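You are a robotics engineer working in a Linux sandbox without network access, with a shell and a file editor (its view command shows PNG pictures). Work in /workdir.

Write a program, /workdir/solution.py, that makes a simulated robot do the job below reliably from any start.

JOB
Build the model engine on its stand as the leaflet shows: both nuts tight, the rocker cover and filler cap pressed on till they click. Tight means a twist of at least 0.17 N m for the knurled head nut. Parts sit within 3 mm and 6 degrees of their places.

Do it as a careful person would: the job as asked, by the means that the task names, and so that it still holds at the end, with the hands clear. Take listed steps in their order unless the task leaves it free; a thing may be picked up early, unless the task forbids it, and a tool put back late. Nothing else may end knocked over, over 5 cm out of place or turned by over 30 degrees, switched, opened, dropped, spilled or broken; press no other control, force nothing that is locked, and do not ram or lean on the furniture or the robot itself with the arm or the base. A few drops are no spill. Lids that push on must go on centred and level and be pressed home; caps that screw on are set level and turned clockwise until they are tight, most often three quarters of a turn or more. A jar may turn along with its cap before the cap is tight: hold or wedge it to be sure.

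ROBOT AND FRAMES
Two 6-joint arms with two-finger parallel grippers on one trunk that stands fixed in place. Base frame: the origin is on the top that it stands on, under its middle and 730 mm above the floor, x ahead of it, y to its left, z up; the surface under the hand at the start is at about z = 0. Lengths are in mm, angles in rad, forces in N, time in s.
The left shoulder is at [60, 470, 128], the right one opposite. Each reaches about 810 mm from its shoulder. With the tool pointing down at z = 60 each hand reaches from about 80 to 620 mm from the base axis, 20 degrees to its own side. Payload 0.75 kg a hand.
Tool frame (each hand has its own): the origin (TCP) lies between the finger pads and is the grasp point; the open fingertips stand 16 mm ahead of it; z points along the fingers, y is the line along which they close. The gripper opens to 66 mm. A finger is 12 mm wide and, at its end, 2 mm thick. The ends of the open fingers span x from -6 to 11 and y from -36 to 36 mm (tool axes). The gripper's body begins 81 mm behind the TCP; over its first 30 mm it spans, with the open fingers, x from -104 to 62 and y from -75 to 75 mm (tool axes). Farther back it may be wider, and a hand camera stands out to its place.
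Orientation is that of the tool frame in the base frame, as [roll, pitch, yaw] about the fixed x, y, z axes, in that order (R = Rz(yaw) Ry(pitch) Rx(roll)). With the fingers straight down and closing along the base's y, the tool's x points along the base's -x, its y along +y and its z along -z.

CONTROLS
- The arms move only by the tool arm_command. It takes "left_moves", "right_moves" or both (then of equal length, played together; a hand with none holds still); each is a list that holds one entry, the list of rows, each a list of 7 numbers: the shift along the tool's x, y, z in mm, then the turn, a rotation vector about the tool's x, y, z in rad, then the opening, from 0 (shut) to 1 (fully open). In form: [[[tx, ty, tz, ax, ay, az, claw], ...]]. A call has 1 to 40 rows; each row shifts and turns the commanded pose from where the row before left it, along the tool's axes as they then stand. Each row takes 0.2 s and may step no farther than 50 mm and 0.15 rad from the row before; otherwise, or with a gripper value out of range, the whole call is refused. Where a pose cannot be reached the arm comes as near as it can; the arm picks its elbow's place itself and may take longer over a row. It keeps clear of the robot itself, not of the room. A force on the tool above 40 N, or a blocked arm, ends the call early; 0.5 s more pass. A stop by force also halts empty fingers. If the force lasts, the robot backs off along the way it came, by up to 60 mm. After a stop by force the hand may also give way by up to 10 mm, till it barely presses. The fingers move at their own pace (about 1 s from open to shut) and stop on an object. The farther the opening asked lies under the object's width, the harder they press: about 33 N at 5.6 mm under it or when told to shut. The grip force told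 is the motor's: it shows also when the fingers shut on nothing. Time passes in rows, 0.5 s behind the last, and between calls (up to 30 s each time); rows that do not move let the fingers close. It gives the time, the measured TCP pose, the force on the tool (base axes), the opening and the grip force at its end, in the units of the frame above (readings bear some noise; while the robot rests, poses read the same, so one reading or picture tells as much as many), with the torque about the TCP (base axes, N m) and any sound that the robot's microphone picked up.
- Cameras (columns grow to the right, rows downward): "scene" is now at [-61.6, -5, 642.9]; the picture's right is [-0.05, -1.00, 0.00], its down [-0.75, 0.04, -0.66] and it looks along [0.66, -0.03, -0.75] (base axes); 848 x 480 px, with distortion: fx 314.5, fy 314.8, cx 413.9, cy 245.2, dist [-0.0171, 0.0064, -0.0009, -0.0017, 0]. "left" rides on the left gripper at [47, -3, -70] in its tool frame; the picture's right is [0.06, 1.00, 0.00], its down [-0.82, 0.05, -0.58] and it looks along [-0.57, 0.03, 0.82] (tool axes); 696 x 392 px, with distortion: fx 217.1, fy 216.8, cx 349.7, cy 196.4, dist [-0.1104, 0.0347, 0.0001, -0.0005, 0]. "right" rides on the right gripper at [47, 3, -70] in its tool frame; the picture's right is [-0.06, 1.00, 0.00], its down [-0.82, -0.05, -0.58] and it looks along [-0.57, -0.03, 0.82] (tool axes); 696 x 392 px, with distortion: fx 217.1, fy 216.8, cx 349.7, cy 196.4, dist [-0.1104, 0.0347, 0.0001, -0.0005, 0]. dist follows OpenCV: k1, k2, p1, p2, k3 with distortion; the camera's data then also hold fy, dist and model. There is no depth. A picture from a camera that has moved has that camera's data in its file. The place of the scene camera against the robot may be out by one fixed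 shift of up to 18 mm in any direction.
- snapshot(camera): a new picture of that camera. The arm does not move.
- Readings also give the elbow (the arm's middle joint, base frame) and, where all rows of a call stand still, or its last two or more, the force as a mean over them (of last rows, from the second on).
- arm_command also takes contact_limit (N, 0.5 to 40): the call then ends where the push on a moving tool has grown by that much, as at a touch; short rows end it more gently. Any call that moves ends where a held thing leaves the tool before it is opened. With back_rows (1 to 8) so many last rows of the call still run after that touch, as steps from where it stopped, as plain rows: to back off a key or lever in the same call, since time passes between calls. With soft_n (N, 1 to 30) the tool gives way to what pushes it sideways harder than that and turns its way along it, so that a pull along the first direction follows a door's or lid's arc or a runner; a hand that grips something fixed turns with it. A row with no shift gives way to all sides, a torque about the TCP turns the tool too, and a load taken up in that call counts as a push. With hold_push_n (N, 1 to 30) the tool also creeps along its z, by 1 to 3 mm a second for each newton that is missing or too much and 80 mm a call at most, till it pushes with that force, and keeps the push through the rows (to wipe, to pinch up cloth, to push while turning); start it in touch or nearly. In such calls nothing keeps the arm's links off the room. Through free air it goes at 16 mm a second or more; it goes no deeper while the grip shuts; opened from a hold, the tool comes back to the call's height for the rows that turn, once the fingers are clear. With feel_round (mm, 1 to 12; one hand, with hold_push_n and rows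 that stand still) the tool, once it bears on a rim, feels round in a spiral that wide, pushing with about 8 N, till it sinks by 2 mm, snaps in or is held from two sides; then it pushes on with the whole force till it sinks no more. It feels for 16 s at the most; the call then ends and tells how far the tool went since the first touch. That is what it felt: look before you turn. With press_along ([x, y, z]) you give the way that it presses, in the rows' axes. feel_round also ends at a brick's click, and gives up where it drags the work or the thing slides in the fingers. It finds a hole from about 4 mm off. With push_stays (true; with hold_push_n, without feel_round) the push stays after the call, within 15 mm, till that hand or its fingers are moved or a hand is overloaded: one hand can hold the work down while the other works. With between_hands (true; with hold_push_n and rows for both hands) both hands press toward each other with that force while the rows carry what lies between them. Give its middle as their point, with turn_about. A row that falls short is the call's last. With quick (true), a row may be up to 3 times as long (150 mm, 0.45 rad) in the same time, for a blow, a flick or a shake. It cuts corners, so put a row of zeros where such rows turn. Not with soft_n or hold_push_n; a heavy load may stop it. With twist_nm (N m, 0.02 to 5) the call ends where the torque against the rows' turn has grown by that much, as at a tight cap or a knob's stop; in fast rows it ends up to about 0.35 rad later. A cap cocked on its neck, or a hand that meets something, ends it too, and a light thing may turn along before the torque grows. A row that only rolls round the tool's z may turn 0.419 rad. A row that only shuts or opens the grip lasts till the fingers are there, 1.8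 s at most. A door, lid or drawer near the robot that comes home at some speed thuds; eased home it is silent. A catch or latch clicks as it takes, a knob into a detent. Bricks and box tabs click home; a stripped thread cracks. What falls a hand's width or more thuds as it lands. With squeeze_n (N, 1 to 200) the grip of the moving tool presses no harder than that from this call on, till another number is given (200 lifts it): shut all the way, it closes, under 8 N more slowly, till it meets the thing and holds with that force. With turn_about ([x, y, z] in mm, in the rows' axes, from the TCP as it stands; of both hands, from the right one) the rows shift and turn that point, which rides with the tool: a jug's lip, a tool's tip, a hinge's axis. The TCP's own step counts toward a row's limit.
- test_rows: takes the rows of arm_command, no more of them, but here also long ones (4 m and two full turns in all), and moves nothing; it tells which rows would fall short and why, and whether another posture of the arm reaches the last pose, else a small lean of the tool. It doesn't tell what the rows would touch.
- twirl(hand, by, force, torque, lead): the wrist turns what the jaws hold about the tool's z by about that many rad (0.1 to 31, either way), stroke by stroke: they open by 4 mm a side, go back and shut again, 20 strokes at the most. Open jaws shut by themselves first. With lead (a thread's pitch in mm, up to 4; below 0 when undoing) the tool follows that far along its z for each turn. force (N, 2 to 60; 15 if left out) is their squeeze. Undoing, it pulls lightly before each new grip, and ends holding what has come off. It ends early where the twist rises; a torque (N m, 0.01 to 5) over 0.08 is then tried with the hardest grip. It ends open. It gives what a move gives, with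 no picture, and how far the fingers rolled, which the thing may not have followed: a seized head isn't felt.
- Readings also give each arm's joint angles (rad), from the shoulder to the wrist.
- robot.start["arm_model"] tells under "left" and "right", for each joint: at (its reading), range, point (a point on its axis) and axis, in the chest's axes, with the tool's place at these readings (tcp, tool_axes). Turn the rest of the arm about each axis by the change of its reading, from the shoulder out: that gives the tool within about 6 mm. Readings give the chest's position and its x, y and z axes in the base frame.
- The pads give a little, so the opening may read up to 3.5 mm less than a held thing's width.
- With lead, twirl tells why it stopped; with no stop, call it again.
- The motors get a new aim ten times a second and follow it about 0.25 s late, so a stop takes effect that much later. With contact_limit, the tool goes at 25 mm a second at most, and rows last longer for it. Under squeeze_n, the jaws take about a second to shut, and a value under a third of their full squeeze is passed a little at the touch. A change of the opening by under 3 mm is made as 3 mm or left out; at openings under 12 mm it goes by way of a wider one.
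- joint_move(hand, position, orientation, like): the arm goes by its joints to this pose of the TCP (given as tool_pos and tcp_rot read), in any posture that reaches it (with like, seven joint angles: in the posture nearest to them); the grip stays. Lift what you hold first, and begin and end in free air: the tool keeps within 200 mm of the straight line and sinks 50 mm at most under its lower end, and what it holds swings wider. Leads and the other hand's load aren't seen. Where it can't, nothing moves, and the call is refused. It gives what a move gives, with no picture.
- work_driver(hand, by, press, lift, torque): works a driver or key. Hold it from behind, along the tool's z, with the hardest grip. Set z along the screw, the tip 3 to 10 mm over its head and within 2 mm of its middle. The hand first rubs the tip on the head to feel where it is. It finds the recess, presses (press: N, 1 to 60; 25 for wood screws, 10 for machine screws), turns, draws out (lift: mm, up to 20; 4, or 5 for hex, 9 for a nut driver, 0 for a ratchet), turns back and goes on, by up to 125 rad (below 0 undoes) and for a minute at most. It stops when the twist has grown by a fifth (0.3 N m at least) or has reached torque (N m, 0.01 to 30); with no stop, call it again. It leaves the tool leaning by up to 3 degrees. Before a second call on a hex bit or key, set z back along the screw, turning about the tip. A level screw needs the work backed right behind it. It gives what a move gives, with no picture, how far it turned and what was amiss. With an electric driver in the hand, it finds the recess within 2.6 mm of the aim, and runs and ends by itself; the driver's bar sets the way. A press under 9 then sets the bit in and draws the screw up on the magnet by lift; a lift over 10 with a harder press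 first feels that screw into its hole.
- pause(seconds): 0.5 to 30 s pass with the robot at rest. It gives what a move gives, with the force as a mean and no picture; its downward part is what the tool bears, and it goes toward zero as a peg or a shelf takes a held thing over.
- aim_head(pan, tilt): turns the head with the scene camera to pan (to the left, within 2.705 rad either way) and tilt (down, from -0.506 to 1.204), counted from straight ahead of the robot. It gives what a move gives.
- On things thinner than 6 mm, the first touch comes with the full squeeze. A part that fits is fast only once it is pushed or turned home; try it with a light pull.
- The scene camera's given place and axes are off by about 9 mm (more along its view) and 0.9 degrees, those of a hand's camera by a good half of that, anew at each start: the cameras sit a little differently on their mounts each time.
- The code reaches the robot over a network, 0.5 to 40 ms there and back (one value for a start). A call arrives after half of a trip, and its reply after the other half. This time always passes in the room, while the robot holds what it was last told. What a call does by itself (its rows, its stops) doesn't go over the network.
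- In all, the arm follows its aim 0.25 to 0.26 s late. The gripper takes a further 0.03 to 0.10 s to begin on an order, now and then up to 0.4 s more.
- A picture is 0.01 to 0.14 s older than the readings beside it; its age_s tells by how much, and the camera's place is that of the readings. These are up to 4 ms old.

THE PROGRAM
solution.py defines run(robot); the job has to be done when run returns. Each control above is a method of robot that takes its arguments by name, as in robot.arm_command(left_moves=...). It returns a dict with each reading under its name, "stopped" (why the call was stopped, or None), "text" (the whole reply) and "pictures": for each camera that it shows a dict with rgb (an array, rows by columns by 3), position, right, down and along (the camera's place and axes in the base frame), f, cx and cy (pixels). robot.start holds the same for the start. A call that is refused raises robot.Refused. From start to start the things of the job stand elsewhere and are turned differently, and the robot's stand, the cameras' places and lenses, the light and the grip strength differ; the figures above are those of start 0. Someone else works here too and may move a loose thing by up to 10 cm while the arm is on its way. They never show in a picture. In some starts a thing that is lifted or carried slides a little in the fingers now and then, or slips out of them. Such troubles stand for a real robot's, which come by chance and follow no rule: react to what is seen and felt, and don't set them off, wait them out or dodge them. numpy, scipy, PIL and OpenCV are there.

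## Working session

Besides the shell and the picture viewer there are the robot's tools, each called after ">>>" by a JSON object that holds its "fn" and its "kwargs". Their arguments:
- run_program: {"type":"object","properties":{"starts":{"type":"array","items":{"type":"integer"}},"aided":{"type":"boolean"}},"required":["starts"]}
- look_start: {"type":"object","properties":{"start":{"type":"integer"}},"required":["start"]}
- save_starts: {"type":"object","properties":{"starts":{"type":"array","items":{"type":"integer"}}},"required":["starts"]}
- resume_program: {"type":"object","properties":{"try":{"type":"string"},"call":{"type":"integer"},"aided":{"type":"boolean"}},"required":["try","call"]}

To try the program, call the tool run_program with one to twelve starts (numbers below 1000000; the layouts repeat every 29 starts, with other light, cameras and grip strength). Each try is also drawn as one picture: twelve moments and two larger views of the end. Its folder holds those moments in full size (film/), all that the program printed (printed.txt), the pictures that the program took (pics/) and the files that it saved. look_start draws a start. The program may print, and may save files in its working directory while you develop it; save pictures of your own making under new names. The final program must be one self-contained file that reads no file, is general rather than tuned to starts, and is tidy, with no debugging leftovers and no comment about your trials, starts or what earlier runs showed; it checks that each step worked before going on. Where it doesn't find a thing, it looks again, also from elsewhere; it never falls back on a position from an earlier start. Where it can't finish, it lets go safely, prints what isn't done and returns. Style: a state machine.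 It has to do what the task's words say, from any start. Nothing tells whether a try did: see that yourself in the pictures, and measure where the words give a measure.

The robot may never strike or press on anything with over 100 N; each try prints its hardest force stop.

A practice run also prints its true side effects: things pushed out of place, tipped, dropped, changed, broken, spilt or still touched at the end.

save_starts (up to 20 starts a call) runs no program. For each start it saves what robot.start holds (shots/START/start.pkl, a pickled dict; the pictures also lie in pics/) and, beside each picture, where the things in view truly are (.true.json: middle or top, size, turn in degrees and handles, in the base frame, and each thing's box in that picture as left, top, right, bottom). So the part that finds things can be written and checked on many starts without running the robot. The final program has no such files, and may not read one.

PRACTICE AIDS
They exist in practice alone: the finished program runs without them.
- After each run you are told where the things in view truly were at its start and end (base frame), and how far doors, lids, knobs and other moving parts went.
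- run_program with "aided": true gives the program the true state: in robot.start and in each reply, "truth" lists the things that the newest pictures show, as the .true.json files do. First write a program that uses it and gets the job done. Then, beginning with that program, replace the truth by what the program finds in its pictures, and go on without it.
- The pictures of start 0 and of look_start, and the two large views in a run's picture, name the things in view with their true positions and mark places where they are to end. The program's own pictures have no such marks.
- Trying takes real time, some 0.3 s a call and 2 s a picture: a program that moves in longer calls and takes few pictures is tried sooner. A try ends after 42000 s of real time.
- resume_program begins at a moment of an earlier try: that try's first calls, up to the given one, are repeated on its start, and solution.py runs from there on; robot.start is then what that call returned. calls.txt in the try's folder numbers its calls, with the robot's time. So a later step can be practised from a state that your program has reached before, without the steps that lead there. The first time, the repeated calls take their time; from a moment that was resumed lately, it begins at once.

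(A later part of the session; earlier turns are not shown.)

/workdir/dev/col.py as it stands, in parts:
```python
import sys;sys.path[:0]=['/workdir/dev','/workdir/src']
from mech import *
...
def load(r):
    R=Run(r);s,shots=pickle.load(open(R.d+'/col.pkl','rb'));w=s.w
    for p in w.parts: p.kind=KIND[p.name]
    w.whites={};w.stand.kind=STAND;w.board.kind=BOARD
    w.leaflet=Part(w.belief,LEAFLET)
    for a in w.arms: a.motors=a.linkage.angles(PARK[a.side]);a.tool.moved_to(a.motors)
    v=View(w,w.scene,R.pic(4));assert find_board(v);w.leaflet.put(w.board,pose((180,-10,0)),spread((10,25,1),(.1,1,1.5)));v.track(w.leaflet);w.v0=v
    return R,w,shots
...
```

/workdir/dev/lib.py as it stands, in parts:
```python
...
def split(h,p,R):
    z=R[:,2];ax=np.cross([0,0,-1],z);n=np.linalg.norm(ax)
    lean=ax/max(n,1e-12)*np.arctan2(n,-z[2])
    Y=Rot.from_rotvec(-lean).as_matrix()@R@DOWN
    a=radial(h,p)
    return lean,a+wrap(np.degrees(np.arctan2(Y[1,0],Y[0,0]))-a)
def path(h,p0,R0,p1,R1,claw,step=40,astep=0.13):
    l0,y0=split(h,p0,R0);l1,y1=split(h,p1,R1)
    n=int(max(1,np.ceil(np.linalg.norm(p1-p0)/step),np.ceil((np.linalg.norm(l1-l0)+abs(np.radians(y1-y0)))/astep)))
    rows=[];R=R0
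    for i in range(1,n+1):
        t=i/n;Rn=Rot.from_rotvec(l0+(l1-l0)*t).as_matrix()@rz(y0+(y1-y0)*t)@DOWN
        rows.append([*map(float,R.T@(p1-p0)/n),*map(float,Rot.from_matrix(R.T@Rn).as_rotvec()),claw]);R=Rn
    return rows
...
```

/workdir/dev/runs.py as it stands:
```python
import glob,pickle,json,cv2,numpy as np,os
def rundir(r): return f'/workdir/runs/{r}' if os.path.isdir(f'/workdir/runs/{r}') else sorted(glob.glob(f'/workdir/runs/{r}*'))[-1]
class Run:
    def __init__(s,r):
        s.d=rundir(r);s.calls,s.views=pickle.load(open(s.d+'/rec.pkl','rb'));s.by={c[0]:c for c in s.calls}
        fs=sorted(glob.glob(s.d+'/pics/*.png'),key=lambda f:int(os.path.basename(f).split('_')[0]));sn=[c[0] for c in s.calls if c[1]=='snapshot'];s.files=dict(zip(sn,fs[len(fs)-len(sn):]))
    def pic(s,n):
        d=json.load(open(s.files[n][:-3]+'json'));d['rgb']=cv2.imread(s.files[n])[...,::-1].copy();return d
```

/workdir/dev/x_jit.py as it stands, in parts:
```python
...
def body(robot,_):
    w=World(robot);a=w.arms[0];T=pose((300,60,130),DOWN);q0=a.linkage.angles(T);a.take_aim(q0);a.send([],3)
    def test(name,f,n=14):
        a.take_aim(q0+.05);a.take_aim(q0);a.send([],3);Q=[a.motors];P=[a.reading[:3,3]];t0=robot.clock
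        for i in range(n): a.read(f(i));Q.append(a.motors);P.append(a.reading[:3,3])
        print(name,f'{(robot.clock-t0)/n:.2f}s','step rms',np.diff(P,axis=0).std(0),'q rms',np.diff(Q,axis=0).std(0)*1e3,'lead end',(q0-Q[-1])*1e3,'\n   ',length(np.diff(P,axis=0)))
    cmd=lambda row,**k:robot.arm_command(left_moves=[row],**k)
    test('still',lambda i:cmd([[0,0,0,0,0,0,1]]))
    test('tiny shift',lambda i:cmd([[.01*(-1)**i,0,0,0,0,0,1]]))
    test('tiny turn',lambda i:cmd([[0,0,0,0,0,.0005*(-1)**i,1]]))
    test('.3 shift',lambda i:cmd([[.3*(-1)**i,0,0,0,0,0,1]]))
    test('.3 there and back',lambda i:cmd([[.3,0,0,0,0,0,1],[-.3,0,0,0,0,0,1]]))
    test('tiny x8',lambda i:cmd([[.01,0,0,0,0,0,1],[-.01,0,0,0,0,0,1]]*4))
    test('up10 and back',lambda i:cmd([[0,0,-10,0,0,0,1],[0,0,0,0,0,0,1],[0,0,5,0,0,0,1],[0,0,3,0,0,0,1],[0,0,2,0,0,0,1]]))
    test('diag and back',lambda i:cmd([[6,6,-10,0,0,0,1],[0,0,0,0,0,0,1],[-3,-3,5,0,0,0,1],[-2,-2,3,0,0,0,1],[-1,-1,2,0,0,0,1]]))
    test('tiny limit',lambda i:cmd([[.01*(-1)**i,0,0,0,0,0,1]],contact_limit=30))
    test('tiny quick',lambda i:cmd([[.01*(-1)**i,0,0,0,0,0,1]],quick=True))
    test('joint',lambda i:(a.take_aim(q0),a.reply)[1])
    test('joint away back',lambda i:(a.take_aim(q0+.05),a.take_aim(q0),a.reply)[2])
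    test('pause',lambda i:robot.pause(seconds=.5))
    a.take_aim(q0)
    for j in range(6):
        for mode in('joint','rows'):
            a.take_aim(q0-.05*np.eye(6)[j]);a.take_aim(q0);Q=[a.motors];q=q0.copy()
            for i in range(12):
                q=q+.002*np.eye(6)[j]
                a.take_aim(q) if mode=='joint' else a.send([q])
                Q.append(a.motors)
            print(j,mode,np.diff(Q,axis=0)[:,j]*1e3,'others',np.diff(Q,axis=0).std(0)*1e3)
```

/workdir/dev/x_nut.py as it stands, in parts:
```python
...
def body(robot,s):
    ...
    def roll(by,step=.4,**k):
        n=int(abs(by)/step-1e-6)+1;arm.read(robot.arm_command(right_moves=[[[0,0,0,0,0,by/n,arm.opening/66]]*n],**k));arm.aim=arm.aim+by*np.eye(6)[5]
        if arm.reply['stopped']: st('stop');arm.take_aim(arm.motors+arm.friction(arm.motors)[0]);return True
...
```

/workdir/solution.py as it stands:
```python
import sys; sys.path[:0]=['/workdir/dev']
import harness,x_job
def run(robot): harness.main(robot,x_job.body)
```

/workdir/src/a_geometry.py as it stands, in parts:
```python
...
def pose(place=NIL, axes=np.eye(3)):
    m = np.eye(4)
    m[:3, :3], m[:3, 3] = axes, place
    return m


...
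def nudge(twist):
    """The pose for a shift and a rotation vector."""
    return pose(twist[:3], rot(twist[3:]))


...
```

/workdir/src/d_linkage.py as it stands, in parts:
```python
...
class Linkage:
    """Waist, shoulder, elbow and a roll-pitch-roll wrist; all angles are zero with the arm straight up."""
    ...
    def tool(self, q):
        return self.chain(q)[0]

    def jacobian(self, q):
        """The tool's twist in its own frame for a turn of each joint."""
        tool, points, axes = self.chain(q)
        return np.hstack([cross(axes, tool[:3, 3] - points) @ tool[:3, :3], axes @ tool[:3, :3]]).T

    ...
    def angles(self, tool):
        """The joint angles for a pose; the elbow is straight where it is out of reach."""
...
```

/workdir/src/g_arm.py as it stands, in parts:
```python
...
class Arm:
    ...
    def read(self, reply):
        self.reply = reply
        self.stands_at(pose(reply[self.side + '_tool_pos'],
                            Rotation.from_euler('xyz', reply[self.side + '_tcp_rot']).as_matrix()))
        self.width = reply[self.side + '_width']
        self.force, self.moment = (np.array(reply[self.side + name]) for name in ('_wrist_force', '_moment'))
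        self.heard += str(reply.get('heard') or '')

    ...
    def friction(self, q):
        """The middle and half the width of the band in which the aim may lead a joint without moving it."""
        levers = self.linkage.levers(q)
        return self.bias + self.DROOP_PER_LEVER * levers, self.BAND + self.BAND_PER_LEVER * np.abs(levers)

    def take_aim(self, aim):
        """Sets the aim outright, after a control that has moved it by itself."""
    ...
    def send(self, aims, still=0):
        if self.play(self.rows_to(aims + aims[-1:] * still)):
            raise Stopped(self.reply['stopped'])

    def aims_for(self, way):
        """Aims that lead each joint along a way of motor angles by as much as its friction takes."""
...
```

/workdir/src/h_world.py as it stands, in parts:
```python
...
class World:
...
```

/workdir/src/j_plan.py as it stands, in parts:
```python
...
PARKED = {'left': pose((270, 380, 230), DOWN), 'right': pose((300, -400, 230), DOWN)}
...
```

View /workdir/pics/a.png

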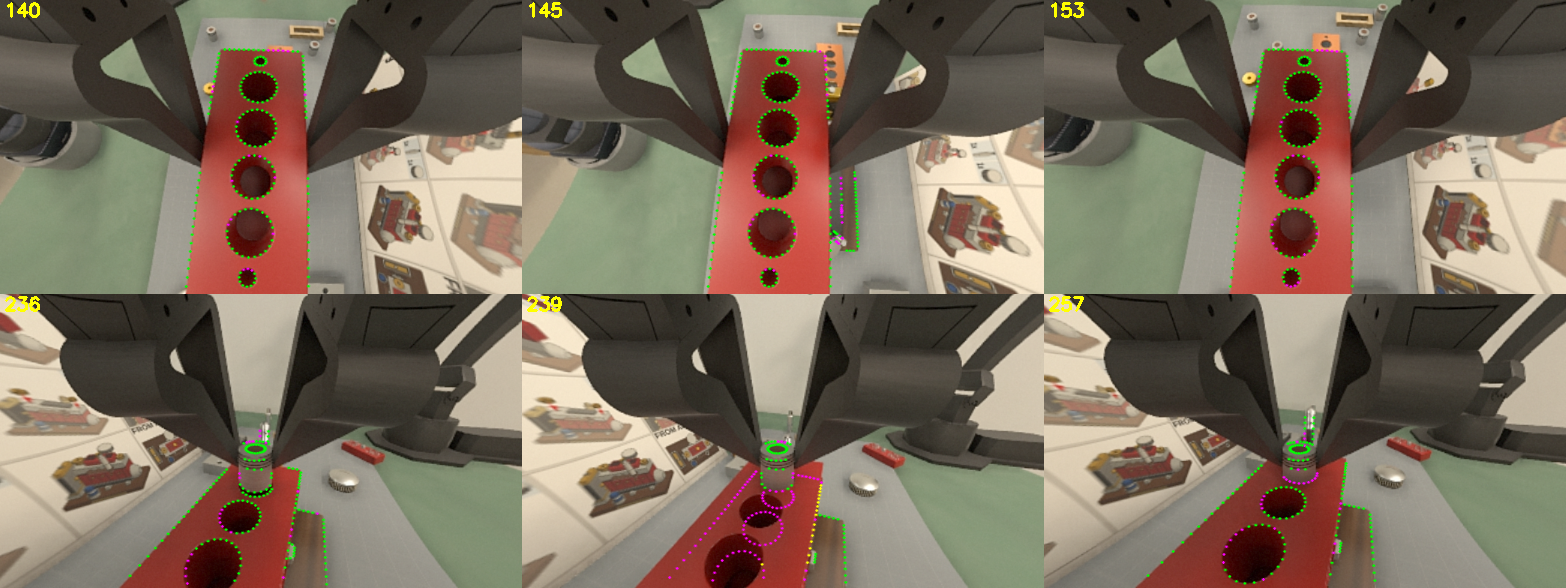

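```bash
cd /workdir && cat > dev/calls.py <<'EOF'
# usage: calls.py RUN a-b [truthname ...]
import sys;sys.path[:0]=['/workdir/dev','/workdir/src']
from runs import *
np.set_printoptions(suppress=True,linewidth=220,precision=1)
R=Run(sys.argv[1]);a,b=map(int,sys.argv[2].split('-'));side='left';pos=np.zeros(3)
for n,name,k,r,t,dt in R.calls:
    if 'left_moves' in k or k.get('hand')=='left': side='left'
    if 'right_moves' in k or k.get('hand')=='right': side='right'
    if side+'_tool_pos' in r: pos=np.array(r[side+'_tool_pos'])
    if not a<=n<=b: continue
    if name=='snapshot':
        o=[]
        for w in sys.argv[3:]:
            ts=[x for x in t or [] if w in x['name']]
            if ts: x=min(ts,key=lambda x:np.linalg.norm(x['centre']-pos));o.append(f"{w}{x['centre']}{x['foot_top_z']}y{x['yaw']}T{x['tilt']}".replace('.0',''))
        print(n,'snap',k['camera'][0],*o)
    else:
        rows=np.array(k.get(side+'_moves',[[[0]*7]])[0]);print(n,name[:5],side[0],len(rows),f'{np.linalg.norm(rows[:,:3].sum(0)):.0f}mm',pos,'F',np.array(r[side+'_wrist_force']),'Mz',r[side+'_moment'][2],'w',r[side+'_width'],r.get('heard') or '',(r['stopped'] or '')[:50])
EOF
python3 dev/calls.py 017_start26 235-268 piston block stand; python3 dev/calls.py 017_start26 152-200 block stand
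```

```text
235 arm_c l 5 2mm [359.1 -86.3 132.9] F [ 0.7 -0.9  1.9] Mz 0.01 w 18.4  
236 snap l piston[362, -84, 108][96, 120]y-146T1 block[362, -46, 74][53, 95]y90T0 stand[362, -39, 70][9, 130]y-90T0
237 arm_c l 4 11mm [359.5 -87.2 127.3] F [-0.6  1.7  4.7] Mz 0.04 w 18.4  
238 arm_c l 3 42mm [359.8 -86.3 142.1] F [-1.6  2.5 -3.9] Mz -0.02 w 18.4  
239 snap l piston[363, -84, 117][105, 130]y-146T1 block[363, -47, 87][64, 110]y90T2 stand[362, -39, 70][9, 130]y-90T0
240 arm_c l 5 33mm [359.1 -86.9 131. ] F [ 0.9 -0.7  1.5] Mz 0.0 w 18.4  
241 snap l piston[362, -84, 106][94, 118]y-146T1 block[362, -47, 76][53, 99]y90T2 stand[362, -39, 70][9, 130]y-90T0
242 arm_c l 3 11mm [360.1 -88.  126. ] F [0.6 0.6 7.4] Mz 0.05 w 18.4  
243 arm_c l 2 1mm [360.  -88.1 125.4] F [-1.8  5.3  5.6] Mz 0.02 w 18.4  
244 arm_c l 2 2mm [360.  -88.  125.4] F [-4.9  6.8  3. ] Mz 0.01 w 18.4  
245 arm_c l 2 0mm [360.  -88.  125.4] F [-2.7  4.9  4.2] Mz -0.02 w 18.4  
246 arm_c l 2 0mm [360.  -88.  125.4] F [-2.6  5.1  3.6] Mz -0.01 w 18.4  
247 arm_c l 2 0mm [360.  -88.  125.4] F [-2.7  5.4  3.4] Mz 0.0 w 18.4  
248 arm_c l 2 0mm [360.  -88.  125.4] F [-2.7  5.4  4.1] Mz 0.0 w 18.4  
249 arm_c l 2 0mm [360.  -88.1 125.4] F [-2.8  5.1  3.3] Mz -0.06 w 18.4  
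250 arm_c l 2 0mm [360.  -88.1 125.4] F [-1.6  2.9  3.1] Mz 0.02 w 18.4  
251 arm_c l 2 0mm [360.  -88.1 125.4] F [-0.9  2.8  1.9] Mz 0.0 w 18.4  
252 arm_c l 2 0mm [360.  -88.1 125.4] F [-1.4  2.8  3.2] Mz -0.04 w 18.4  
253 arm_c l 2 0mm [360.  -88.1 125.4] F [-1.9  3.3  2.6] Mz 0.02 w 18.4  
254 arm_c l 2 0mm [360.  -88.1 125.4] F [-1.2  2.1  3.2] Mz -0.01 w 18.4  
255 arm_c l 2 0mm [360.  -88.1 125.4] F [-1.4  2.6  2. ] Mz 0.02 w 18.4  
256 arm_c l 3 7mm [360.1 -88.1 123. ] F [-2.1  4.8 10.2] Mz 0.0 w 18.4  
257 snap l piston[363, -86, 98][86, 111]y-146T1 block[362, -48, 74][53, 95]y90T0 stand[362, -39, 70][9, 130]y-90T0
258 arm_c l 2 15mm [360.1 -88.5 123.3] F [-1.6  1.8  0.7] Mz -0.03 w 28.3  
259 arm_c l 5 37mm [361.1 -88.9 145.7] F [ 1.  -1.7 -2.3] Mz 0.01 w 28.3  
260 arm_c l 2 13mm [361.2 -89.2 147.1] F [-1.2  1.9 -0.1] Mz 0.0 w 0.0  
261 arm_c l 5 24mm [357.2 -86.  136.1] F [ 0.3 -1.5  5.2] Mz 0.03 w 0.0  
262 arm_c l 5 5mm [357.8 -83.5 135.4] F [ 0.5 -0.6  6.9] Mz -0.01 w 0.0  
263 arm_c l 5 12mm [358.4 -84.3 128.1] F [-0.4  0.9  7.1] Mz -0.03 w 0.0  
264 arm_c l 5 7mm [359.2 -85.1 123.2] F [-0.8  1.5  8.4] Mz -0.02 w 0.0  
265 arm_c l 5 5mm [360.4 -86.6 119.5] F [-1.2  2.2 11.9] Mz 0.05 w 0.0  
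266 arm_c l 4 18mm [360.1 -86.6 119.4] F [ 1.1 -0.5 14. ] Mz 0.07 w 0.0  
267 pause l 1 0mm [360.  -86.5 119.4] F [ 1.2 -1.2 13.6] Mz 0.06 w 0.0  
268 arm_c l 2 38mm [360.8 -86.3 121.4] F [1.1 0.  2. ] Mz 0.06 w 28.1  
152 arm_c l 5 9mm [358.5 -47.1 173.5] F [ 5.6 -8.7  1.4] Mz 0.03 w 51.5  
153 snap l block[362, -47, 153][132, 175]y90T0 stand[362, -39, 70][9, 130]y-90T0
154 arm_c l 5 9mm [358.2 -46.5 166.2] F [ 6.  -8.7  0.5] Mz 0.01 w 51.5  
155 arm_c l 3 4mm [357.7 -45.1 181.9] F [-5.3  7.6 -3. ] Mz -0.04 w 51.5  
156 snap l block[361, -45, 162][141, 184]y90T0 stand[362, -39, 70][9, 130]y-90T0
157 arm_c l 5 6mm [357.1 -47.1 174.6] F [ 5.5 -9.   0.5] Mz 0.0 w 51.5  
158 snap l block[360, -47, 155][133, 176]y90T0 stand[362, -39, 70][9, 130]y-90T0
159 arm_c l 5 3mm [362.4 -46.6 179.4] F [ 5.3 -6.7  0.6] Mz -0.01 w 51.5  
160 snap l block[365, -47, 160][138, 181]y90T0 stand[362, -39, 70][9, 130]y-90T0
161 arm_c l 5 7mm [357.2 -47.7 173.5] F [ 6.4 -7.8  2.1] Mz 0.04 w 51.5  
162 snap l block[360, -48, 154][132, 176]y90T1 stand[362, -39, 70][9, 130]y-90T0
163 arm_c l 5 4mm [358.3 -48.  176.7] F [ 5.5 -9.2  0.6] Mz 0.04 w 51.5  
164 snap l block[361, -48, 157][135, 178]y90T1 stand[362, -39, 70][9, 130]y-90T0
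165 arm_c l 5 11mm [358.1 -47.7 171.1] F [ 4.8 -4.7  0.6] Mz 0.03 w 51.5  
166 arm_c l 3 4mm [357.6 -47.2 179.8] F [-4.3  8.  -3.7] Mz -0.01 w 51.5  
167 snap l block[361, -47, 160][139, 182]y90T1 stand[362, -39, 70][9, 130]y-90T0
168 arm_c l 5 8mm [359.1 -48.5 175.9] F [ 5.5 -8.5  1. ] Mz 0.03 w 51.5  
169 snap l block[362, -48, 156][135, 178]y90T0 stand[362, -39, 70][9, 130]y-90T0
170 arm_c l 5 9mm [358.8 -47.5 171.4] F [ 4.5 -6.   3.3] Mz 0.06 w 51.5  
171 arm_c l 3 4mm [358.1 -47.  181.3] F [-4.3  6.9 -3.4] Mz -0.04 w 51.5  
172 snap l block[361, -47, 162][140, 184]y90T1 stand[362, -39, 70][9, 130]y-90T0
173 arm_c l 5 7mm [358.8 -45.9 174.5] F [ 4.9 -8.9  0.5] Mz 0.02 w 51.5  
174 snap l block[362, -46, 155][134, 176]y90T0 stand[362, -39, 70][9, 130]y-90T0
175 arm_c l 5 11mm [359.4 -47.  167.2] F [ 4.4 -7.4  1.2] Mz 0.06 w 51.5  
176 arm_c l 3 5mm [359.5 -47.  180.1] F [-5.4  7.2 -3.4] Mz -0.04 w 51.5  
177 snap l block[363, -47, 161][139, 182]y90T1 stand[362, -39, 70][9, 130]y-90T0
178 arm_c l 5 10mm [357.9 -46.4 175.4] F [ 3.6 -5.1  0.4] Mz 0.04 w 51.5  
179 snap l block[361, -46, 156][135, 177]y90T0 stand[362, -39, 70][9, 130]y-90T0
180 arm_c l 5 2mm [355.9 -48.6 174.3] F [ 6.4 -8.3  0.6] Mz 0.06 w 51.5  
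181 snap l block[359, -48, 154][133, 176]y90T1 stand[362, -39, 70][9, 130]y-90T0
182 arm_c l 5 5mm [356.2 -48.6 176.3] F [ 5.  -8.6  1. ] Mz 0.02 w 51.5  
183 snap l block[359, -48, 155][134, 177]y89T1 stand[362, -39, 70][9, 130]y-90T0
184 arm_c l 5 2mm [358.2 -46.4 175. ] F [ 6.6 -9.4  0. ] Mz 0.05 w 51.5  
185 snap l block[361, -46, 155][134, 177]y90T1 stand[362, -39, 70][9, 130]y-90T0
186 arm_c l 5 4mm [358.2 -45.9 172.8] F [ 6.3 -7.8  0.4] Mz 0.04 w 51.5  
187 snap l block[361, -46, 153][131, 175]y90T1 stand[362, -39, 70][9, 130]y-90T0
188 arm_c l 5 4mm [356.  -47.7 175.9] F [ 5.9 -8.4  2.2] Mz 0.06 w 51.5  
189 snap l block[359, -48, 156][134, 178]y90T1 stand[362, -39, 70][9, 130]y-90T0
190 arm_c l 5 9mm [355.2 -48.1 172.7] F [ 4.2 -5.6  1.8] Mz -0.06 w 51.5  
191 arm_c l 2 4mm [354.7 -47.5 182.7] F [-4.5  7.6 -2.9] Mz -0.03 w 51.5  
192 snap l block[358, -47, 163][140, 186]y90T1 stand[362, -39, 70][9, 130]y-90T0
193 arm_c l 5 8mm [360.1 -47.7 175.5] F [ 5.4 -9.2  1. ] Mz 0.04 w 51.5  
194 snap l block[363, -48, 156][134, 178]y90T1 stand[362, -39, 70][9, 130]y-90T0
195 arm_c l 5 1mm [361.1 -47.5 175.3] F [ 7.  -8.8  0.6] Mz 0.05 w 51.5  
196 snap l block[364, -47, 156][134, 177]y90T0 stand[362, -39, 70][9, 130]y-90T0
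197 arm_c l 5 1mm [360.5 -46.2 173.7] F [ 5.8 -8.6  0.5] Mz 0.03 w 51.5  
198 snap l block[363, -46, 154][133, 175]y90T0 stand[362, -39, 70][9, 130]y-90T0
199 arm_c l 5 9mm [359.6 -46.8 164.8] F [ 2.6 -4.3 -2.1] Mz 0.06 w 51.5  
200 arm_c l 2 6mm [359.2 -46.6 160.3] F [ 0.4 -1.  -2.3] Mz 0.03 w 51.5  
```

```bash
cd /workdir && cat > /tmp/t.py <<'EOF'
import sys;sys.path[:0]=['/workdir/dev','/workdir/src']
from runs import *
from m_job import *
np.set_printoptions(suppress=True,linewidth=220,precision=1)
R=Run('017_start26');st=pickle.load(open('shots/26/start.pkl','rb'));L=Linkage(st['arm_model']['left'],np.array(st['chest position']));print(L.links)
C=None
for n,name,k,r,t,dt in R.calls:
    if name=='joint_move' and k['hand']=='left': C=pose(k['position'],Rotation.from_euler('xyz',k['orientation']).as_matrix())
    if 'left_moves' in k:
        for row in k['left_moves'][0]: C=C@nudge(np.array(row[:6]))
        M=pose(r['left_tool_pos'],Rotation.from_euler('xyz',r['left_tcp_rot']).as_matrix());q=L.angles(M)
        if 149<=n<=200 or 223<=n<=235: print(n,len(k['left_moves'][0]),round(r['clock']-clock,2),'q',q*1e3,'lead',(L.angles(C)-q)*1e3,(C-M)[:3,3], np.array(r['left_joint angles'])[[1,3]]*1e3-q[1:3])
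        if n==159: print(r['text'][:600])
    clock=r.get('clock',clock if n>1 else 0)
EOF
python3 /tmp/t.py
```

```text
[305.9 300.  199.8]
149 3 1.2 q [ -975.    873.7   557.5  -229.4  1380.  -2581. ] lead [  4.1 -49.7  10.3  -1.1  -8.7   7.7] [ 0.2  3.7 26.5] [676.1 755.4]
152 5 1.9 q [ -975.    863.3   605.5  -224.6  1340.4 -2573.7] lead [  4.9 -44.9   0.8  -5.3  -1.5   9.4] [ 0.3  3.  26.7] [667.1 800.4]
154 5 1.8 q [ -975.5   854.9   644.8  -224.4  1309.1 -2567.5] lead [  2.3 -44.6   4.8  -9.8  -7.8  11.1] [-1.2  1.  25.7] [657.1 840.4]
155 3 1.1 q [ -974.7   854.4   593.4  -222.2  1359.  -2572.1] lead [  1.5 -12.7 -16.4   0.5  -0.7  -5.4] [ 1.8 -0.9 13.5] [657.1 790.4]
157 5 1.7 q [ -974.7   864.2   600.3  -231.2  1348.9 -2571.1] lead [  6.2 -40.5  -6.4  -4.8  -2.6   5.6] [ 1.9  2.2 26.8] [666.1 797.4]
159 5 1.7 q [ -968.5   870.9   573.5  -225.5  1359.7 -2575.6] lead [  2.8 -42.3   7.6  -7.4  -8.5  10.2] [-0.9  1.9 23.4] [674.1 769.4]
clock: 260.2
left_tool_pos: [362.4, -46.6, 179.4]
left_tcp_rot: [3.128, -0.405, -1.522]
left_wrist_force: [5.3, -6.7, 0.6]
left_moment: [0.05, 0.11, -0.01]
left_width: 51.5
left_finger_force: 33.3
left_joint angles: [0.969, 0.675, 0.0, 0.77, 0.227, 1.36, 2.574]
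left_elbow: [193.1, 277.0, 325.1]
right_tool_pos: [303.8, -397.9, 232.0]
right_tcp_rot: [3.122, 0.017, -3.134]
right_wrist_force: [2.3, 0.1, 0.2]
right_moment: [0.04, -0.04, -0.08]
right_width: 66.0
right_finger_force: 0.0
right_joint angles: [0.276, -0.36, 0.0, 1.925, 0.014, 1.555, 0.267]
right_elbow: [12.2, -484.0, 430.0]
left joints 
161 5 1.8 q [ -973.4   866.2   601.2  -236.6  1345.9 -2566.2] lead [ -1.3 -42.5  -4.9  -2.5  -0.7   6.7] [-2.   0.7 27.2] [669.1 797.4]
163 5 1.8 q [ -973.3   873.4   577.2  -232.2  1362.3 -2575.5] lead [  3.4 -48.7  12.5  -3.7 -13.   15.5] [-0.   2.6 25.4] [674.1 777.4]
165 5 1.7 q [ -972.9   858.5   624.4  -235.7  1322.5 -2560.4] lead [  1.2 -40.8  13.5  -7.7 -15.5   9.9] [-1.2  0.8 20.7] [662.1 819.4]
166 3 1.2 q [ -973.7   860.1   592.2  -232.2  1352.5 -2564.3] lead [  2.8 -14.8 -14.3  -3.4  -2.3   3.2] [ 1.8 -0.8 14.4] [664.1 786.4]
168 5 1.7 q [ -973.8   873.    581.   -229.1  1354.6 -2573. ] lead [ -1.3 -41.1  -0.8  -6.4  -4.   12. ] [-2.6  0.3 25.4] [676.1 777.4]
170 5 1.7 q [ -971.3   853.    634.9  -237.7  1311.6 -2560.9] lead [ -0.5 -32.9  -1.9  -4.8  -6.4  11.8] [-1.1 -0.4 21. ] [655.1 833.4]
171 3 1.2 q [ -971.    853.3   601.7  -238.3  1343.  -2559.7] lead [  1.7 -12.  -17.9   0.7  -1.1  -3.7] [ 2.2 -1.1 13.8] [655.1 797.4]
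173 5 1.7 q [ -971.1   860.9   607.1  -231.9  1343.6 -2566.8] lead [  2.9 -43.7  -0.3  -4.6  -4.8   7.8] [-0.2  1.8 26.6] [664.1 802.4]
175 5 1.8 q [ -971.3   857.9   638.2  -233.7  1310.4 -2560.2] lead [  1.8 -45.2  13.1  -7.7 -11.2  10.9] [-1.4  1.7 23.2] [660.1 833.4]
176 3 1.1 q [ -971.2   864.4   583.6  -231.2  1356.2 -2563.1] lead [  2.  -13.5 -16.1   0.3   0.4  -7.6] [ 1.8 -0.5 13.9] [667.1 779.4]
178 5 1.7 q [ -973.9   862.9   599.6  -228.1  1350.  -2574.3] lead [ -2.3 -43.8   4.3  -7.8 -10.    6.3] [-3.1 -0.3 25.5] [664.1 798.4]
180 5 1.7 q [ -977.    861.6   607.7  -234.   1338.6 -2576. ] lead [ -1.2 -40.7  -3.2  -7.7  -1.6  10.2] [-2.7  0.2 25.8] [664.1 805.4]
182 5 1.8 q [ -975.9   866.6   591.7  -235.5  1352.1 -2566.2] lead [  5.8 -47.4  12.7  -4.2 -12.5   8.1] [ 1.1  3.3 24.5] [669.1 786.4]
184 5 1.7 q [ -970.9   860.6   606.8  -236.5  1343.3 -2572.1] lead [  3.7 -48.4  12.6  -1.5 -12.7   9.7] [ 0.4  2.9 25.1] [662.1 804.4]
186 5 1.6 q [ -970.8   856.3   621.7  -236.   1332.4 -2567.8] lead [ -3.5 -44.3  -0.9  -2.   -2.8   6.5] [-3.2  0.3 26.9] [657.1 819.4]
188 5 1.8 q [ -976.6   854.8   614.7  -232.5  1335.  -2574. ] lead [ -2.5 -41.3  -3.4  -5.6   0.3  12.3] [-3.4  0.4 26. ] [659.1 809.4]
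190 5 1.7 q [ -976.9   835.8   663.2  -239.   1290.4 -2558.4] lead [ -0.2 -33.   -1.1  -5.6  -1.2   6.8] [-1.8  0.6 20.4] [638.2 861.3]
191 2 1.0 q [ -976.7   834.7   632.2  -238.2  1320.  -2561.2] lead [ -0.5 -13.8 -15.   -1.1  -1.4   0.1] [ 0.5 -1.6 13.9] [636.2 830.4]
193 5 1.7 q [ -968.3   871.6   586.3  -239.7  1351.7 -2562.9] lead [  1.5 -45.3   2.6   0.2  -6.    5.6] [-0.3  2.1 26.4] [673.1 784.4]
195 5 1.7 q [ -968.9   873.1   583.5  -233.1  1352.1 -2573.4] lead [  0.7 -47.2   8.3  -4.8  -9.1  14.4] [-1.6  1.7 26. ] [678.1 776.4]
197 5 1.8 q [ -968.6   866.3   600.4  -233.   1344.4 -2562.7] lead [  0.5 -43.4  -1.2  -5.9  -4.5  10.4] [-1.5  0.8 26.9] [669.1 797.4]
199 5 1.7 q [ -969.1   862.3   637.8  -239.1  1312.3 -2552.2] lead [ -0.3 -47.1   6.3  -4.  -11.7  11.7] [-1.3  0.5 26.7] [666.1 833.4]
200 2 1.0 q [ -969.8   860.6   655.3  -239.1  1298.7 -2548.3] lead [  0.  -35.4 -10.3  -3.7   2.7  10.6] [-0.8 -0.  24.8] [664.1 851.3]
223 14 3.7 q [-1018.5   832.6   768.7  -202.1  1000.6   319.6] lead [ -0.6  -8.4 -20.9  -1.4  -0.6  -3.2] [ 1.2 -3.2 13.9] [636.2 962.2]
225 4 1.6 q [-1022.6   835.6   820.6  -210.3   937.8   316.2] lead [ -1.8 -12.4  -8.2  -3.6   0.5   4. ] [-0.8 -1.9 11.2] [ 638.2 1017.2]
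227 5 1.7 q [-1025.9   841.    838.8  -208.5   909.2   324. ] lead [ -2.1 -10.6  -5.   -5.2   1.8   9.1] [-1.6 -1.6  8.7] [ 645.2 1032.2]
229 5 1.9 q [-1030.9   842.4   836.8  -202.7   913.5   318.5] lead [ -1.2 -11.2  -2.7  -6.    0.1  12.7] [-1.2 -1.2  8.3] [ 647.2 1029.2]
231 5 1.8 q [-1029.9   840.5   842.1  -205.8   910.    326.8] lead [  5.3 -10.3  -4.7  -2.7   1.9   7.5] [2.8 0.9 8.2] [ 645.2 1036.2]
233 5 1.8 q [-1028.5   834.1   855.5  -200.7   900.4   321. ] lead [  6.6  -5.2 -14.5  -8.4   7.3  11.1] [ 3.2 -0.2  8.7] [ 638.2 1050.1]
235 5 1.8 q [-1028.5   835.8   848.2  -199.9   900.5   318.9] lead [  7.1  -3.4 -17.9  -8.5  11.6  12.8] [ 3.4 -0.   8.4] [ 640.2 1041.2]
```

```bash
cd /workdir && cat dev/x_jit.py; ls runs | tr '\n' ' '; grep -l "jit" runs/*/solution.py 2>/dev/null; sed -n 60,100p dev/mech.py | cut -c1-220
```

```text
from harness import *
from j_plan import *
def body(robot,_):
    w=World(robot);a=w.arms[0];T=pose((300,60,130),DOWN);q0=a.linkage.angles(T);a.take_aim(q0);a.send([],3)
    def test(name,f,n=14):
        a.take_aim(q0+.05);a.take_aim(q0);a.send([],3);Q=[a.motors];P=[a.reading[:3,3]];t0=robot.clock
        for i in range(n): a.read(f(i));Q.append(a.motors);P.append(a.reading[:3,3])
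        print(name,f'{(robot.clock-t0)/n:.2f}s','step rms',np.diff(P,axis=0).std(0),'q rms',np.diff(Q,axis=0).std(0)*1e3,'lead end',(q0-Q[-1])*1e3,'\n   ',length(np.diff(P,axis=0)))
    cmd=lambda row,**k:robot.arm_command(left_moves=[row],**k)
    test('still',lambda i:cmd([[0,0,0,0,0,0,1]]))
    test('tiny shift',lambda i:cmd([[.01*(-1)**i,0,0,0,0,0,1]]))
    test('tiny turn',lambda i:cmd([[0,0,0,0,0,.0005*(-1)**i,1]]))
    test('.3 shift',lambda i:cmd([[.3*(-1)**i,0,0,0,0,0,1]]))
    test('.3 there and back',lambda i:cmd([[.3,0,0,0,0,0,1],[-.3,0,0,0,0,0,1]]))
    test('tiny x8',lambda i:cmd([[.01,0,0,0,0,0,1],[-.01,0,0,0,0,0,1]]*4))
    test('up10 and back',lambda i:cmd([[0,0,-10,0,0,0,1],[0,0,0,0,0,0,1],[0,0,5,0,0,0,1],[0,0,3,0,0,0,1],[0,0,2,0,0,0,1]]))
    test('diag and back',lambda i:cmd([[6,6,-10,0,0,0,1],[0,0,0,0,0,0,1],[-3,-3,5,0,0,0,1],[-2,-2,3,0,0,0,1],[-1,-1,2,0,0,0,1]]))
    test('tiny limit',lambda i:cmd([[.01*(-1)**i,0,0,0,0,0,1]],contact_limit=30))
    test('tiny quick',lambda i:cmd([[.01*(-1)**i,0,0,0,0,0,1]],quick=True))
    test('joint',lambda i:(a.take_aim(q0),a.reply)[1])
    test('joint away back',lambda i:(a.take_aim(q0+.05),a.take_aim(q0),a.reply)[2])
    test('pause',lambda i:robot.pause(seconds=.5))
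    a.take_aim(q0)
    for j in range(6):
        for mode in('joint','rows'):
            a.take_aim(q0-.05*np.eye(6)[j]);a.take_aim(q0);Q=[a.motors];q=q0.copy()
            for i in range(12):
                q=q+.002*np.eye(6)[j]
                a.take_aim(q) if mode=='joint' else a.send([q])
                Q.append(a.motors)
            print(j,mode,np.diff(Q,axis=0)[:,j]*1e3,'others',np.diff(Q,axis=0).std(0)*1e3)
002_start1 004_start26 005_start26 006_start2 006_start21 006_start5 007_start8 007_start9 008_start26 009_start10 010_start0 011_start0 012_start0 012_start13 013_start13 014_start0 015_start13 016_start1 016_start11 016_start12 016_start2 016_start20 016_start22 016_start24 016_start28 016_start4 016_start6 016_start7 016_start8 017_start14 017_start26 runs/014_start0/solution.py
        goal0=part.world@t@g.tool
        def goal():
            T=part.world@t@g.tool
            return T if k.ways<3 else part.world@t@spin(rotvec(goal0[:3,:3]@T[:3,:3].T)[2])@g.tool
        up=k.height-k.lowest
        s.fly(arm,pose((up+45)*Z)@goal());s.look(arm,(part,MOVED),tag='over')
        arm.go(pose((up+8)*Z)@goal(),still=1);s.look(arm,(part,MOVED),tag='near');print('   miss',twist_of(inverse(goal())@arm.tool.world)*(1,1,1,57,57,57))
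        arm.go(pose(3*Z)@goal(),12,1);s.look(arm,(part,spread(2,1)),tag='at');print('   miss',twist_of(inverse(goal())@arm.tool.world)*(1,1,1,57,57,57))
        arm.go(goal());print('   miss',twist_of(inverse(goal())@arm.tool.world)*(1,1,1,57,57,57),arm.force)
        if length((goal()-arm.tool.world)[:2,3])>.7: arm.trim(goal(),12*Z)
        ideal=inverse(goal())@part.world;print('   miss',twist_of(inverse(goal())@arm.tool.world)*(1,1,1,57,57,57),arm.force)
        arm.jaws(0,12 if k.name=='gasket' else 200);print('   width',arm.width,arm.reply[arm.side+'_finger_force'],s.robot.clock)
        part.hand_to(arm.tool);about=inverse(part.local)@pose(12*Z);part.loosen(spread((.7,1.5,.5),(1,1,1.5)),about);part.pin(arm.tool,ideal,spread((50,.2,50),(1,90,.4)),about)
        s.ideal=ideal;s.about=about
        s.look(arm,(part,spread(2,4)),tag='shut');s.inhand(arm,part)
        arm.go(pose(35*Z)@arm.tool.world,12,1);part.loosen(spread((.3,.05,.3),(.2,1,.1)),about);s.look(arm,(part,spread(3,6)),tag='lifted');s.inhand(arm,part)
    def inhand(s,arm,part): print('   inhand',twist_of(inverse(s.ideal@s.about)@part.local@s.about)*(1,1,1,57,57,57),arm.width,arm.force,s.truth(part))
    def place(s,arm,part,host,at,g,t):
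        w=s.w;k=part.kind
        turn=t@g.tool@s.ideal
        def seat(h):
            T=host.world@pose(at)@turn@pose(h*Z)
            return T@spin(rotvec(T[:3,:3].T@part.world[:3,:3])[2]) if k.ways>2 and s.there else T
        tool=lambda h:seat(h)@inverse(part.local);s.there=False
        def miss():
            m=inverse(host.world@pose(at))@part.world;return np.r_[m[:3,3],host.world[:3,:3].T@rotvec(part.world[:3,:3]@seat(0)[:3,:3].T)/DEG]
        def look(tag):
            part.loosen(spread((.15,.03,.15),(.1,.4,.05)),s.about);s.look(arm,(part,spread(3,6)),(host,spread((3,3,.3),(.2,.2,2))),tag=tag)
        s.fly(arm,lifted(arm,tool(k.depth+12),tool(k.depth+30)[2,3]),part);s.there=True;look('hover');s.inhand(arm,part)
        if k.name in('block','head','gasket'):
            for side in(-1,1):
                T=lifted(arm,pose(side*55*host.world[:3,1])@tool(k.depth+22),0);arm.go(T,still=1);look('side')
            arm.go(lifted(arm,tool(k.depth+22),0))
        arm.go(tool(k.depth+9),10,1);look('9');print('   miss',miss())
        if k.name in('block','head','gasket'): s.look(None,(part,None),tag='scene');print('   miss',miss())
        arm.go(tool(k.depth+3),5,1);look('3');print('   miss',miss(),s.truth(part))
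        for i in range(5):
            m=miss()
            if length(m[:2])+abs(m[5])*(k.ways<3)<.4: break
            arm.trim(pose((seat(m[2])-part.world)[:3,3])@part.world@spin(-m[5]*DEG)@inverse(part.local),part.local[:3,3]);print('   trim',miss())
        checkpoint(s)
```

```bash
cd /workdir && cat > dev/x_prof.py <<'EOF'
from harness import *
from j_plan import *
def body(robot,_):
    w=World(robot);rng=np.random.default_rng(1);out={}
    for a in w.arms: a.take_aim(a.linkage.angles(PARKED[a.side]))
    a=w.arms[0];L=a.linkage
    for pn,q0 in (('far',np.array([-975,820,600,-225,1380,-2570])/1e3),('mid',L.angles(pose((300,40,200),DOWN)))):
        T0=L.tool(q0);a.take_aim(q0);mid,band=a.friction(q0);print(pn,T0[:3,3],band*1e3)
        up=-np.sign((T0[:3,:3]@L.jacobian(q0)[:3])[2]+1e-3)*-1
        def cart(hs,lead=True):
            def f(T):
                way=[L.angles(pose(h*Z)@T) for h in hs];return a.aims_for(way) if lead else [q+mid for q in way]
            return f
        def joint(ss,amp): return lambda T:[L.angles(T)+mid+s*amp*up for s in ss]
        alt=lambda v:[x*(-1)**i for i,x in enumerate(v)]
        P={'now':cart((10,10,5,2,0)),'long':cart((14,14,14,10,6,3,0)),'nolead':cart((20,20,20,14,9,4,0),False),'step':cart((12,12,12,0)),
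           'joint':joint((1,1,.6,.3,0),2*band+.012),'jointslow':joint((1,1,.8,.6,.4,.2,0),2*band+.012),'jointstep':joint((1,1,0),2*band+.008),
           'dither':joint(alt((2,1.8,1.6,1.4,1.25,1.1,.95,.8,.6,0)),band),'dither2':joint(alt(list(np.linspace(2.2,.5,20))+[0]),band)}
        for name,f in P.items():
            E=[];Q=[]
            for i in range(9):
                T=pose(np.r_[rng.uniform(-2,2,2),0])@T0;a.send(f(T));E.append((a.reading-T)[:3,3]);Q.append(a.motors-L.angles(T))
            E,Q=np.array(E[1:]),np.array(Q[1:])*1e3;np.set_printoptions(precision=2);print(f'{name:10s}','std',E.std(0),'mean',E.mean(0).round(1),'q std',Q.std(0).round(1),'q mean',Q.mean(0).round(1))
EOF
sed -i 's/x_job/x_prof/g' solution.py
```

```text
(no output)
```

>>> {"fn": "run_program", "kwargs": {"starts": [26,13], "aided": true}}

```text
start 26: the program ran to its end; ended at 350 s after 166 calls; force stops 0; side effects: none; picture: runs/018_start26/film.png
truly, at the start (base frame, mm): engine display stand middle [362.0, -39.0, 70.0], turned -90.0 degrees; model engine block middle [463.0, 96.0, 30.0], turned 86.0 degrees; model piston middle [303.0, 182.0, 21.0], turned -160.0 degrees; model piston middle [243.0, 259.0, 21.0], turned -155.0 degrees; model piston middle [462.0, 225.0, 21.0], turned 145.0 degrees; model head gasket middle [392.0, 165.0, 19.0], turned -90.0 degrees; model cylinder head middle [461.0, -252.0, 28.0], turned -90.0 degrees; model air cleaner middle [271.0, -227.0, 18.0], turned 59.0 degrees; model exhaust stack middle [437.0, -425.0, 39.0], turned -2.0 degrees; model radiator core middle [452.0, 283.0, 54.0], turned -90.0 degrees; model oil filter middle [210.0, 171.0, 26.0], turned 34.0 degrees; knurled head nut middle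 [260.0, 116.0, 16.0], turned -149.0 degrees; knurled head nut middle [248.0, 3.0, 16.0], turned -48.0 degrees; model rocker cover middle [216.0, -343.0, 21.0], turned -48.0 degrees; model filler cap middle [373.0, -238.0, 16.0], turned 26.0 degrees; engine project board middle [362.0, -47.0, 12.0], turned -90.0 degrees
truly, at the end (base frame, mm): engine display stand middle [362.0, -39.0, 70.0], turned -90.0 degrees; model engine block middle [463.0, 96.0, 30.0], turned 86.0 degrees; model piston middle [303.0, 182.0, 21.0], turned -160.0 degrees; model piston middle [243.0, 259.0, 21.0], turned -155.0 degrees; model piston middle [462.0, 225.0, 21.0], turned 145.0 degrees; model head gasket middle [392.0, 165.0, 19.0], turned -90.0 degrees; model cylinder head middle [461.0, -252.0, 28.0], turned -90.0 degrees; model air cleaner middle [271.0, -227.0, 18.0], turned 59.0 degrees; model exhaust stack middle [437.0, -425.0, 39.0], turned -2.0 degrees; model radiator core middle [452.0, 283.0, 54.0], turned -90.0 degrees; model oil filter middle [210.0, 171.0, 26.0], turned 34.0 degrees; knurled head nut middle [260.0, 116.0, 16.0], turned -149.0 degrees; knurled head nut middle [248.0, 3.0, 16.0], turned -48.0 degrees; model rocker cover middle [216.0, -343.0, 21.0], turned -48.0 degrees; model filler cap middle [373.0, -238.0, 16.0], turned 26.0 degrees; engine project board middle [362.0, -47.0, 12.0], turned -90.0 degrees

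start 13: the program ran to its end; ended at 349 s after 166 calls; force stops 0; side effects: none; picture: runs/018_start13/film.png
truly, at the start (base frame, mm): engine display stand middle [207.0, -33.0, 68.0], turned -168.0 degrees; model engine block middle [472.0, 165.0, 30.0], turned -91.0 degrees; model piston middle [222.0, 209.0, 21.0], turned 7.0 degrees; model piston middle [378.0, 1.0, 21.0], turned 76.0 degrees; model piston middle [238.0, 84.0, 21.0], turned 61.0 degrees; model piston middle [216.0, 271.0, 21.0], turned 18.0 degrees; model head gasket middle [387.0, 167.0, 19.0], turned -91.0 degrees; model cylinder head middle [446.0, -251.0, 28.0], turned -91.0 degrees; model air cleaner middle [499.0, -370.0, 18.0], turned -10.0 degrees; model exhaust stack middle [298.0, -344.0, 39.0], turned -35.0 degrees; model radiator core middle [450.0, 284.0, 54.0], turned -91.0 degrees; model oil filter middle [370.0, 70.0, 26.0], turned 15.0 degrees; knurled head nut middle [426.0, -406.0, 16.0], turned 161.0 degrees; knurled head nut middle [258.0, -389.0, 16.0], turned -164.0 degrees; model rocker cover middle [346.0, -224.0, 21.0], turned -91.0 degrees; model filler cap middle [292.0, -170.0, 16.0], turned 129.0 degrees
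truly, at the end (base frame, mm): engine display stand middle [207.0, -33.0, 68.0], turned -168.0 degrees; model engine block middle [472.0, 165.0, 30.0], turned -91.0 degrees; model piston middle [222.0, 209.0, 21.0], turned 7.0 degrees; model piston middle [378.0, 1.0, 21.0], turned 76.0 degrees; model piston middle [238.0, 84.0, 21.0], turned 61.0 degrees; model piston middle [216.0, 271.0, 21.0], turned 18.0 degrees; model head gasket middle [387.0, 167.0, 19.0], turned -91.0 degrees; model cylinder head middle [446.0, -251.0, 28.0], turned -91.0 degrees; model air cleaner middle [499.0, -370.0, 18.0], turned -10.0 degrees; model exhaust stack middle [298.0, -344.0, 39.0], turned -35.0 degrees; model radiator core middle [450.0, 284.0, 54.0], turned -91.0 degrees; model oil filter middle [370.0, 70.0, 26.0], turned 15.0 degrees; knurled head nut middle [426.0, -406.0, 16.0], turned 161.0 degrees; knurled head nut middle [258.0, -389.0, 16.0], turned -164.0 degrees; model rocker cover middle [346.0, -224.0, 21.0], turned -91.0 degrees; model filler cap middle [292.0, -170.0, 16.0], turned 129.0 degrees
```

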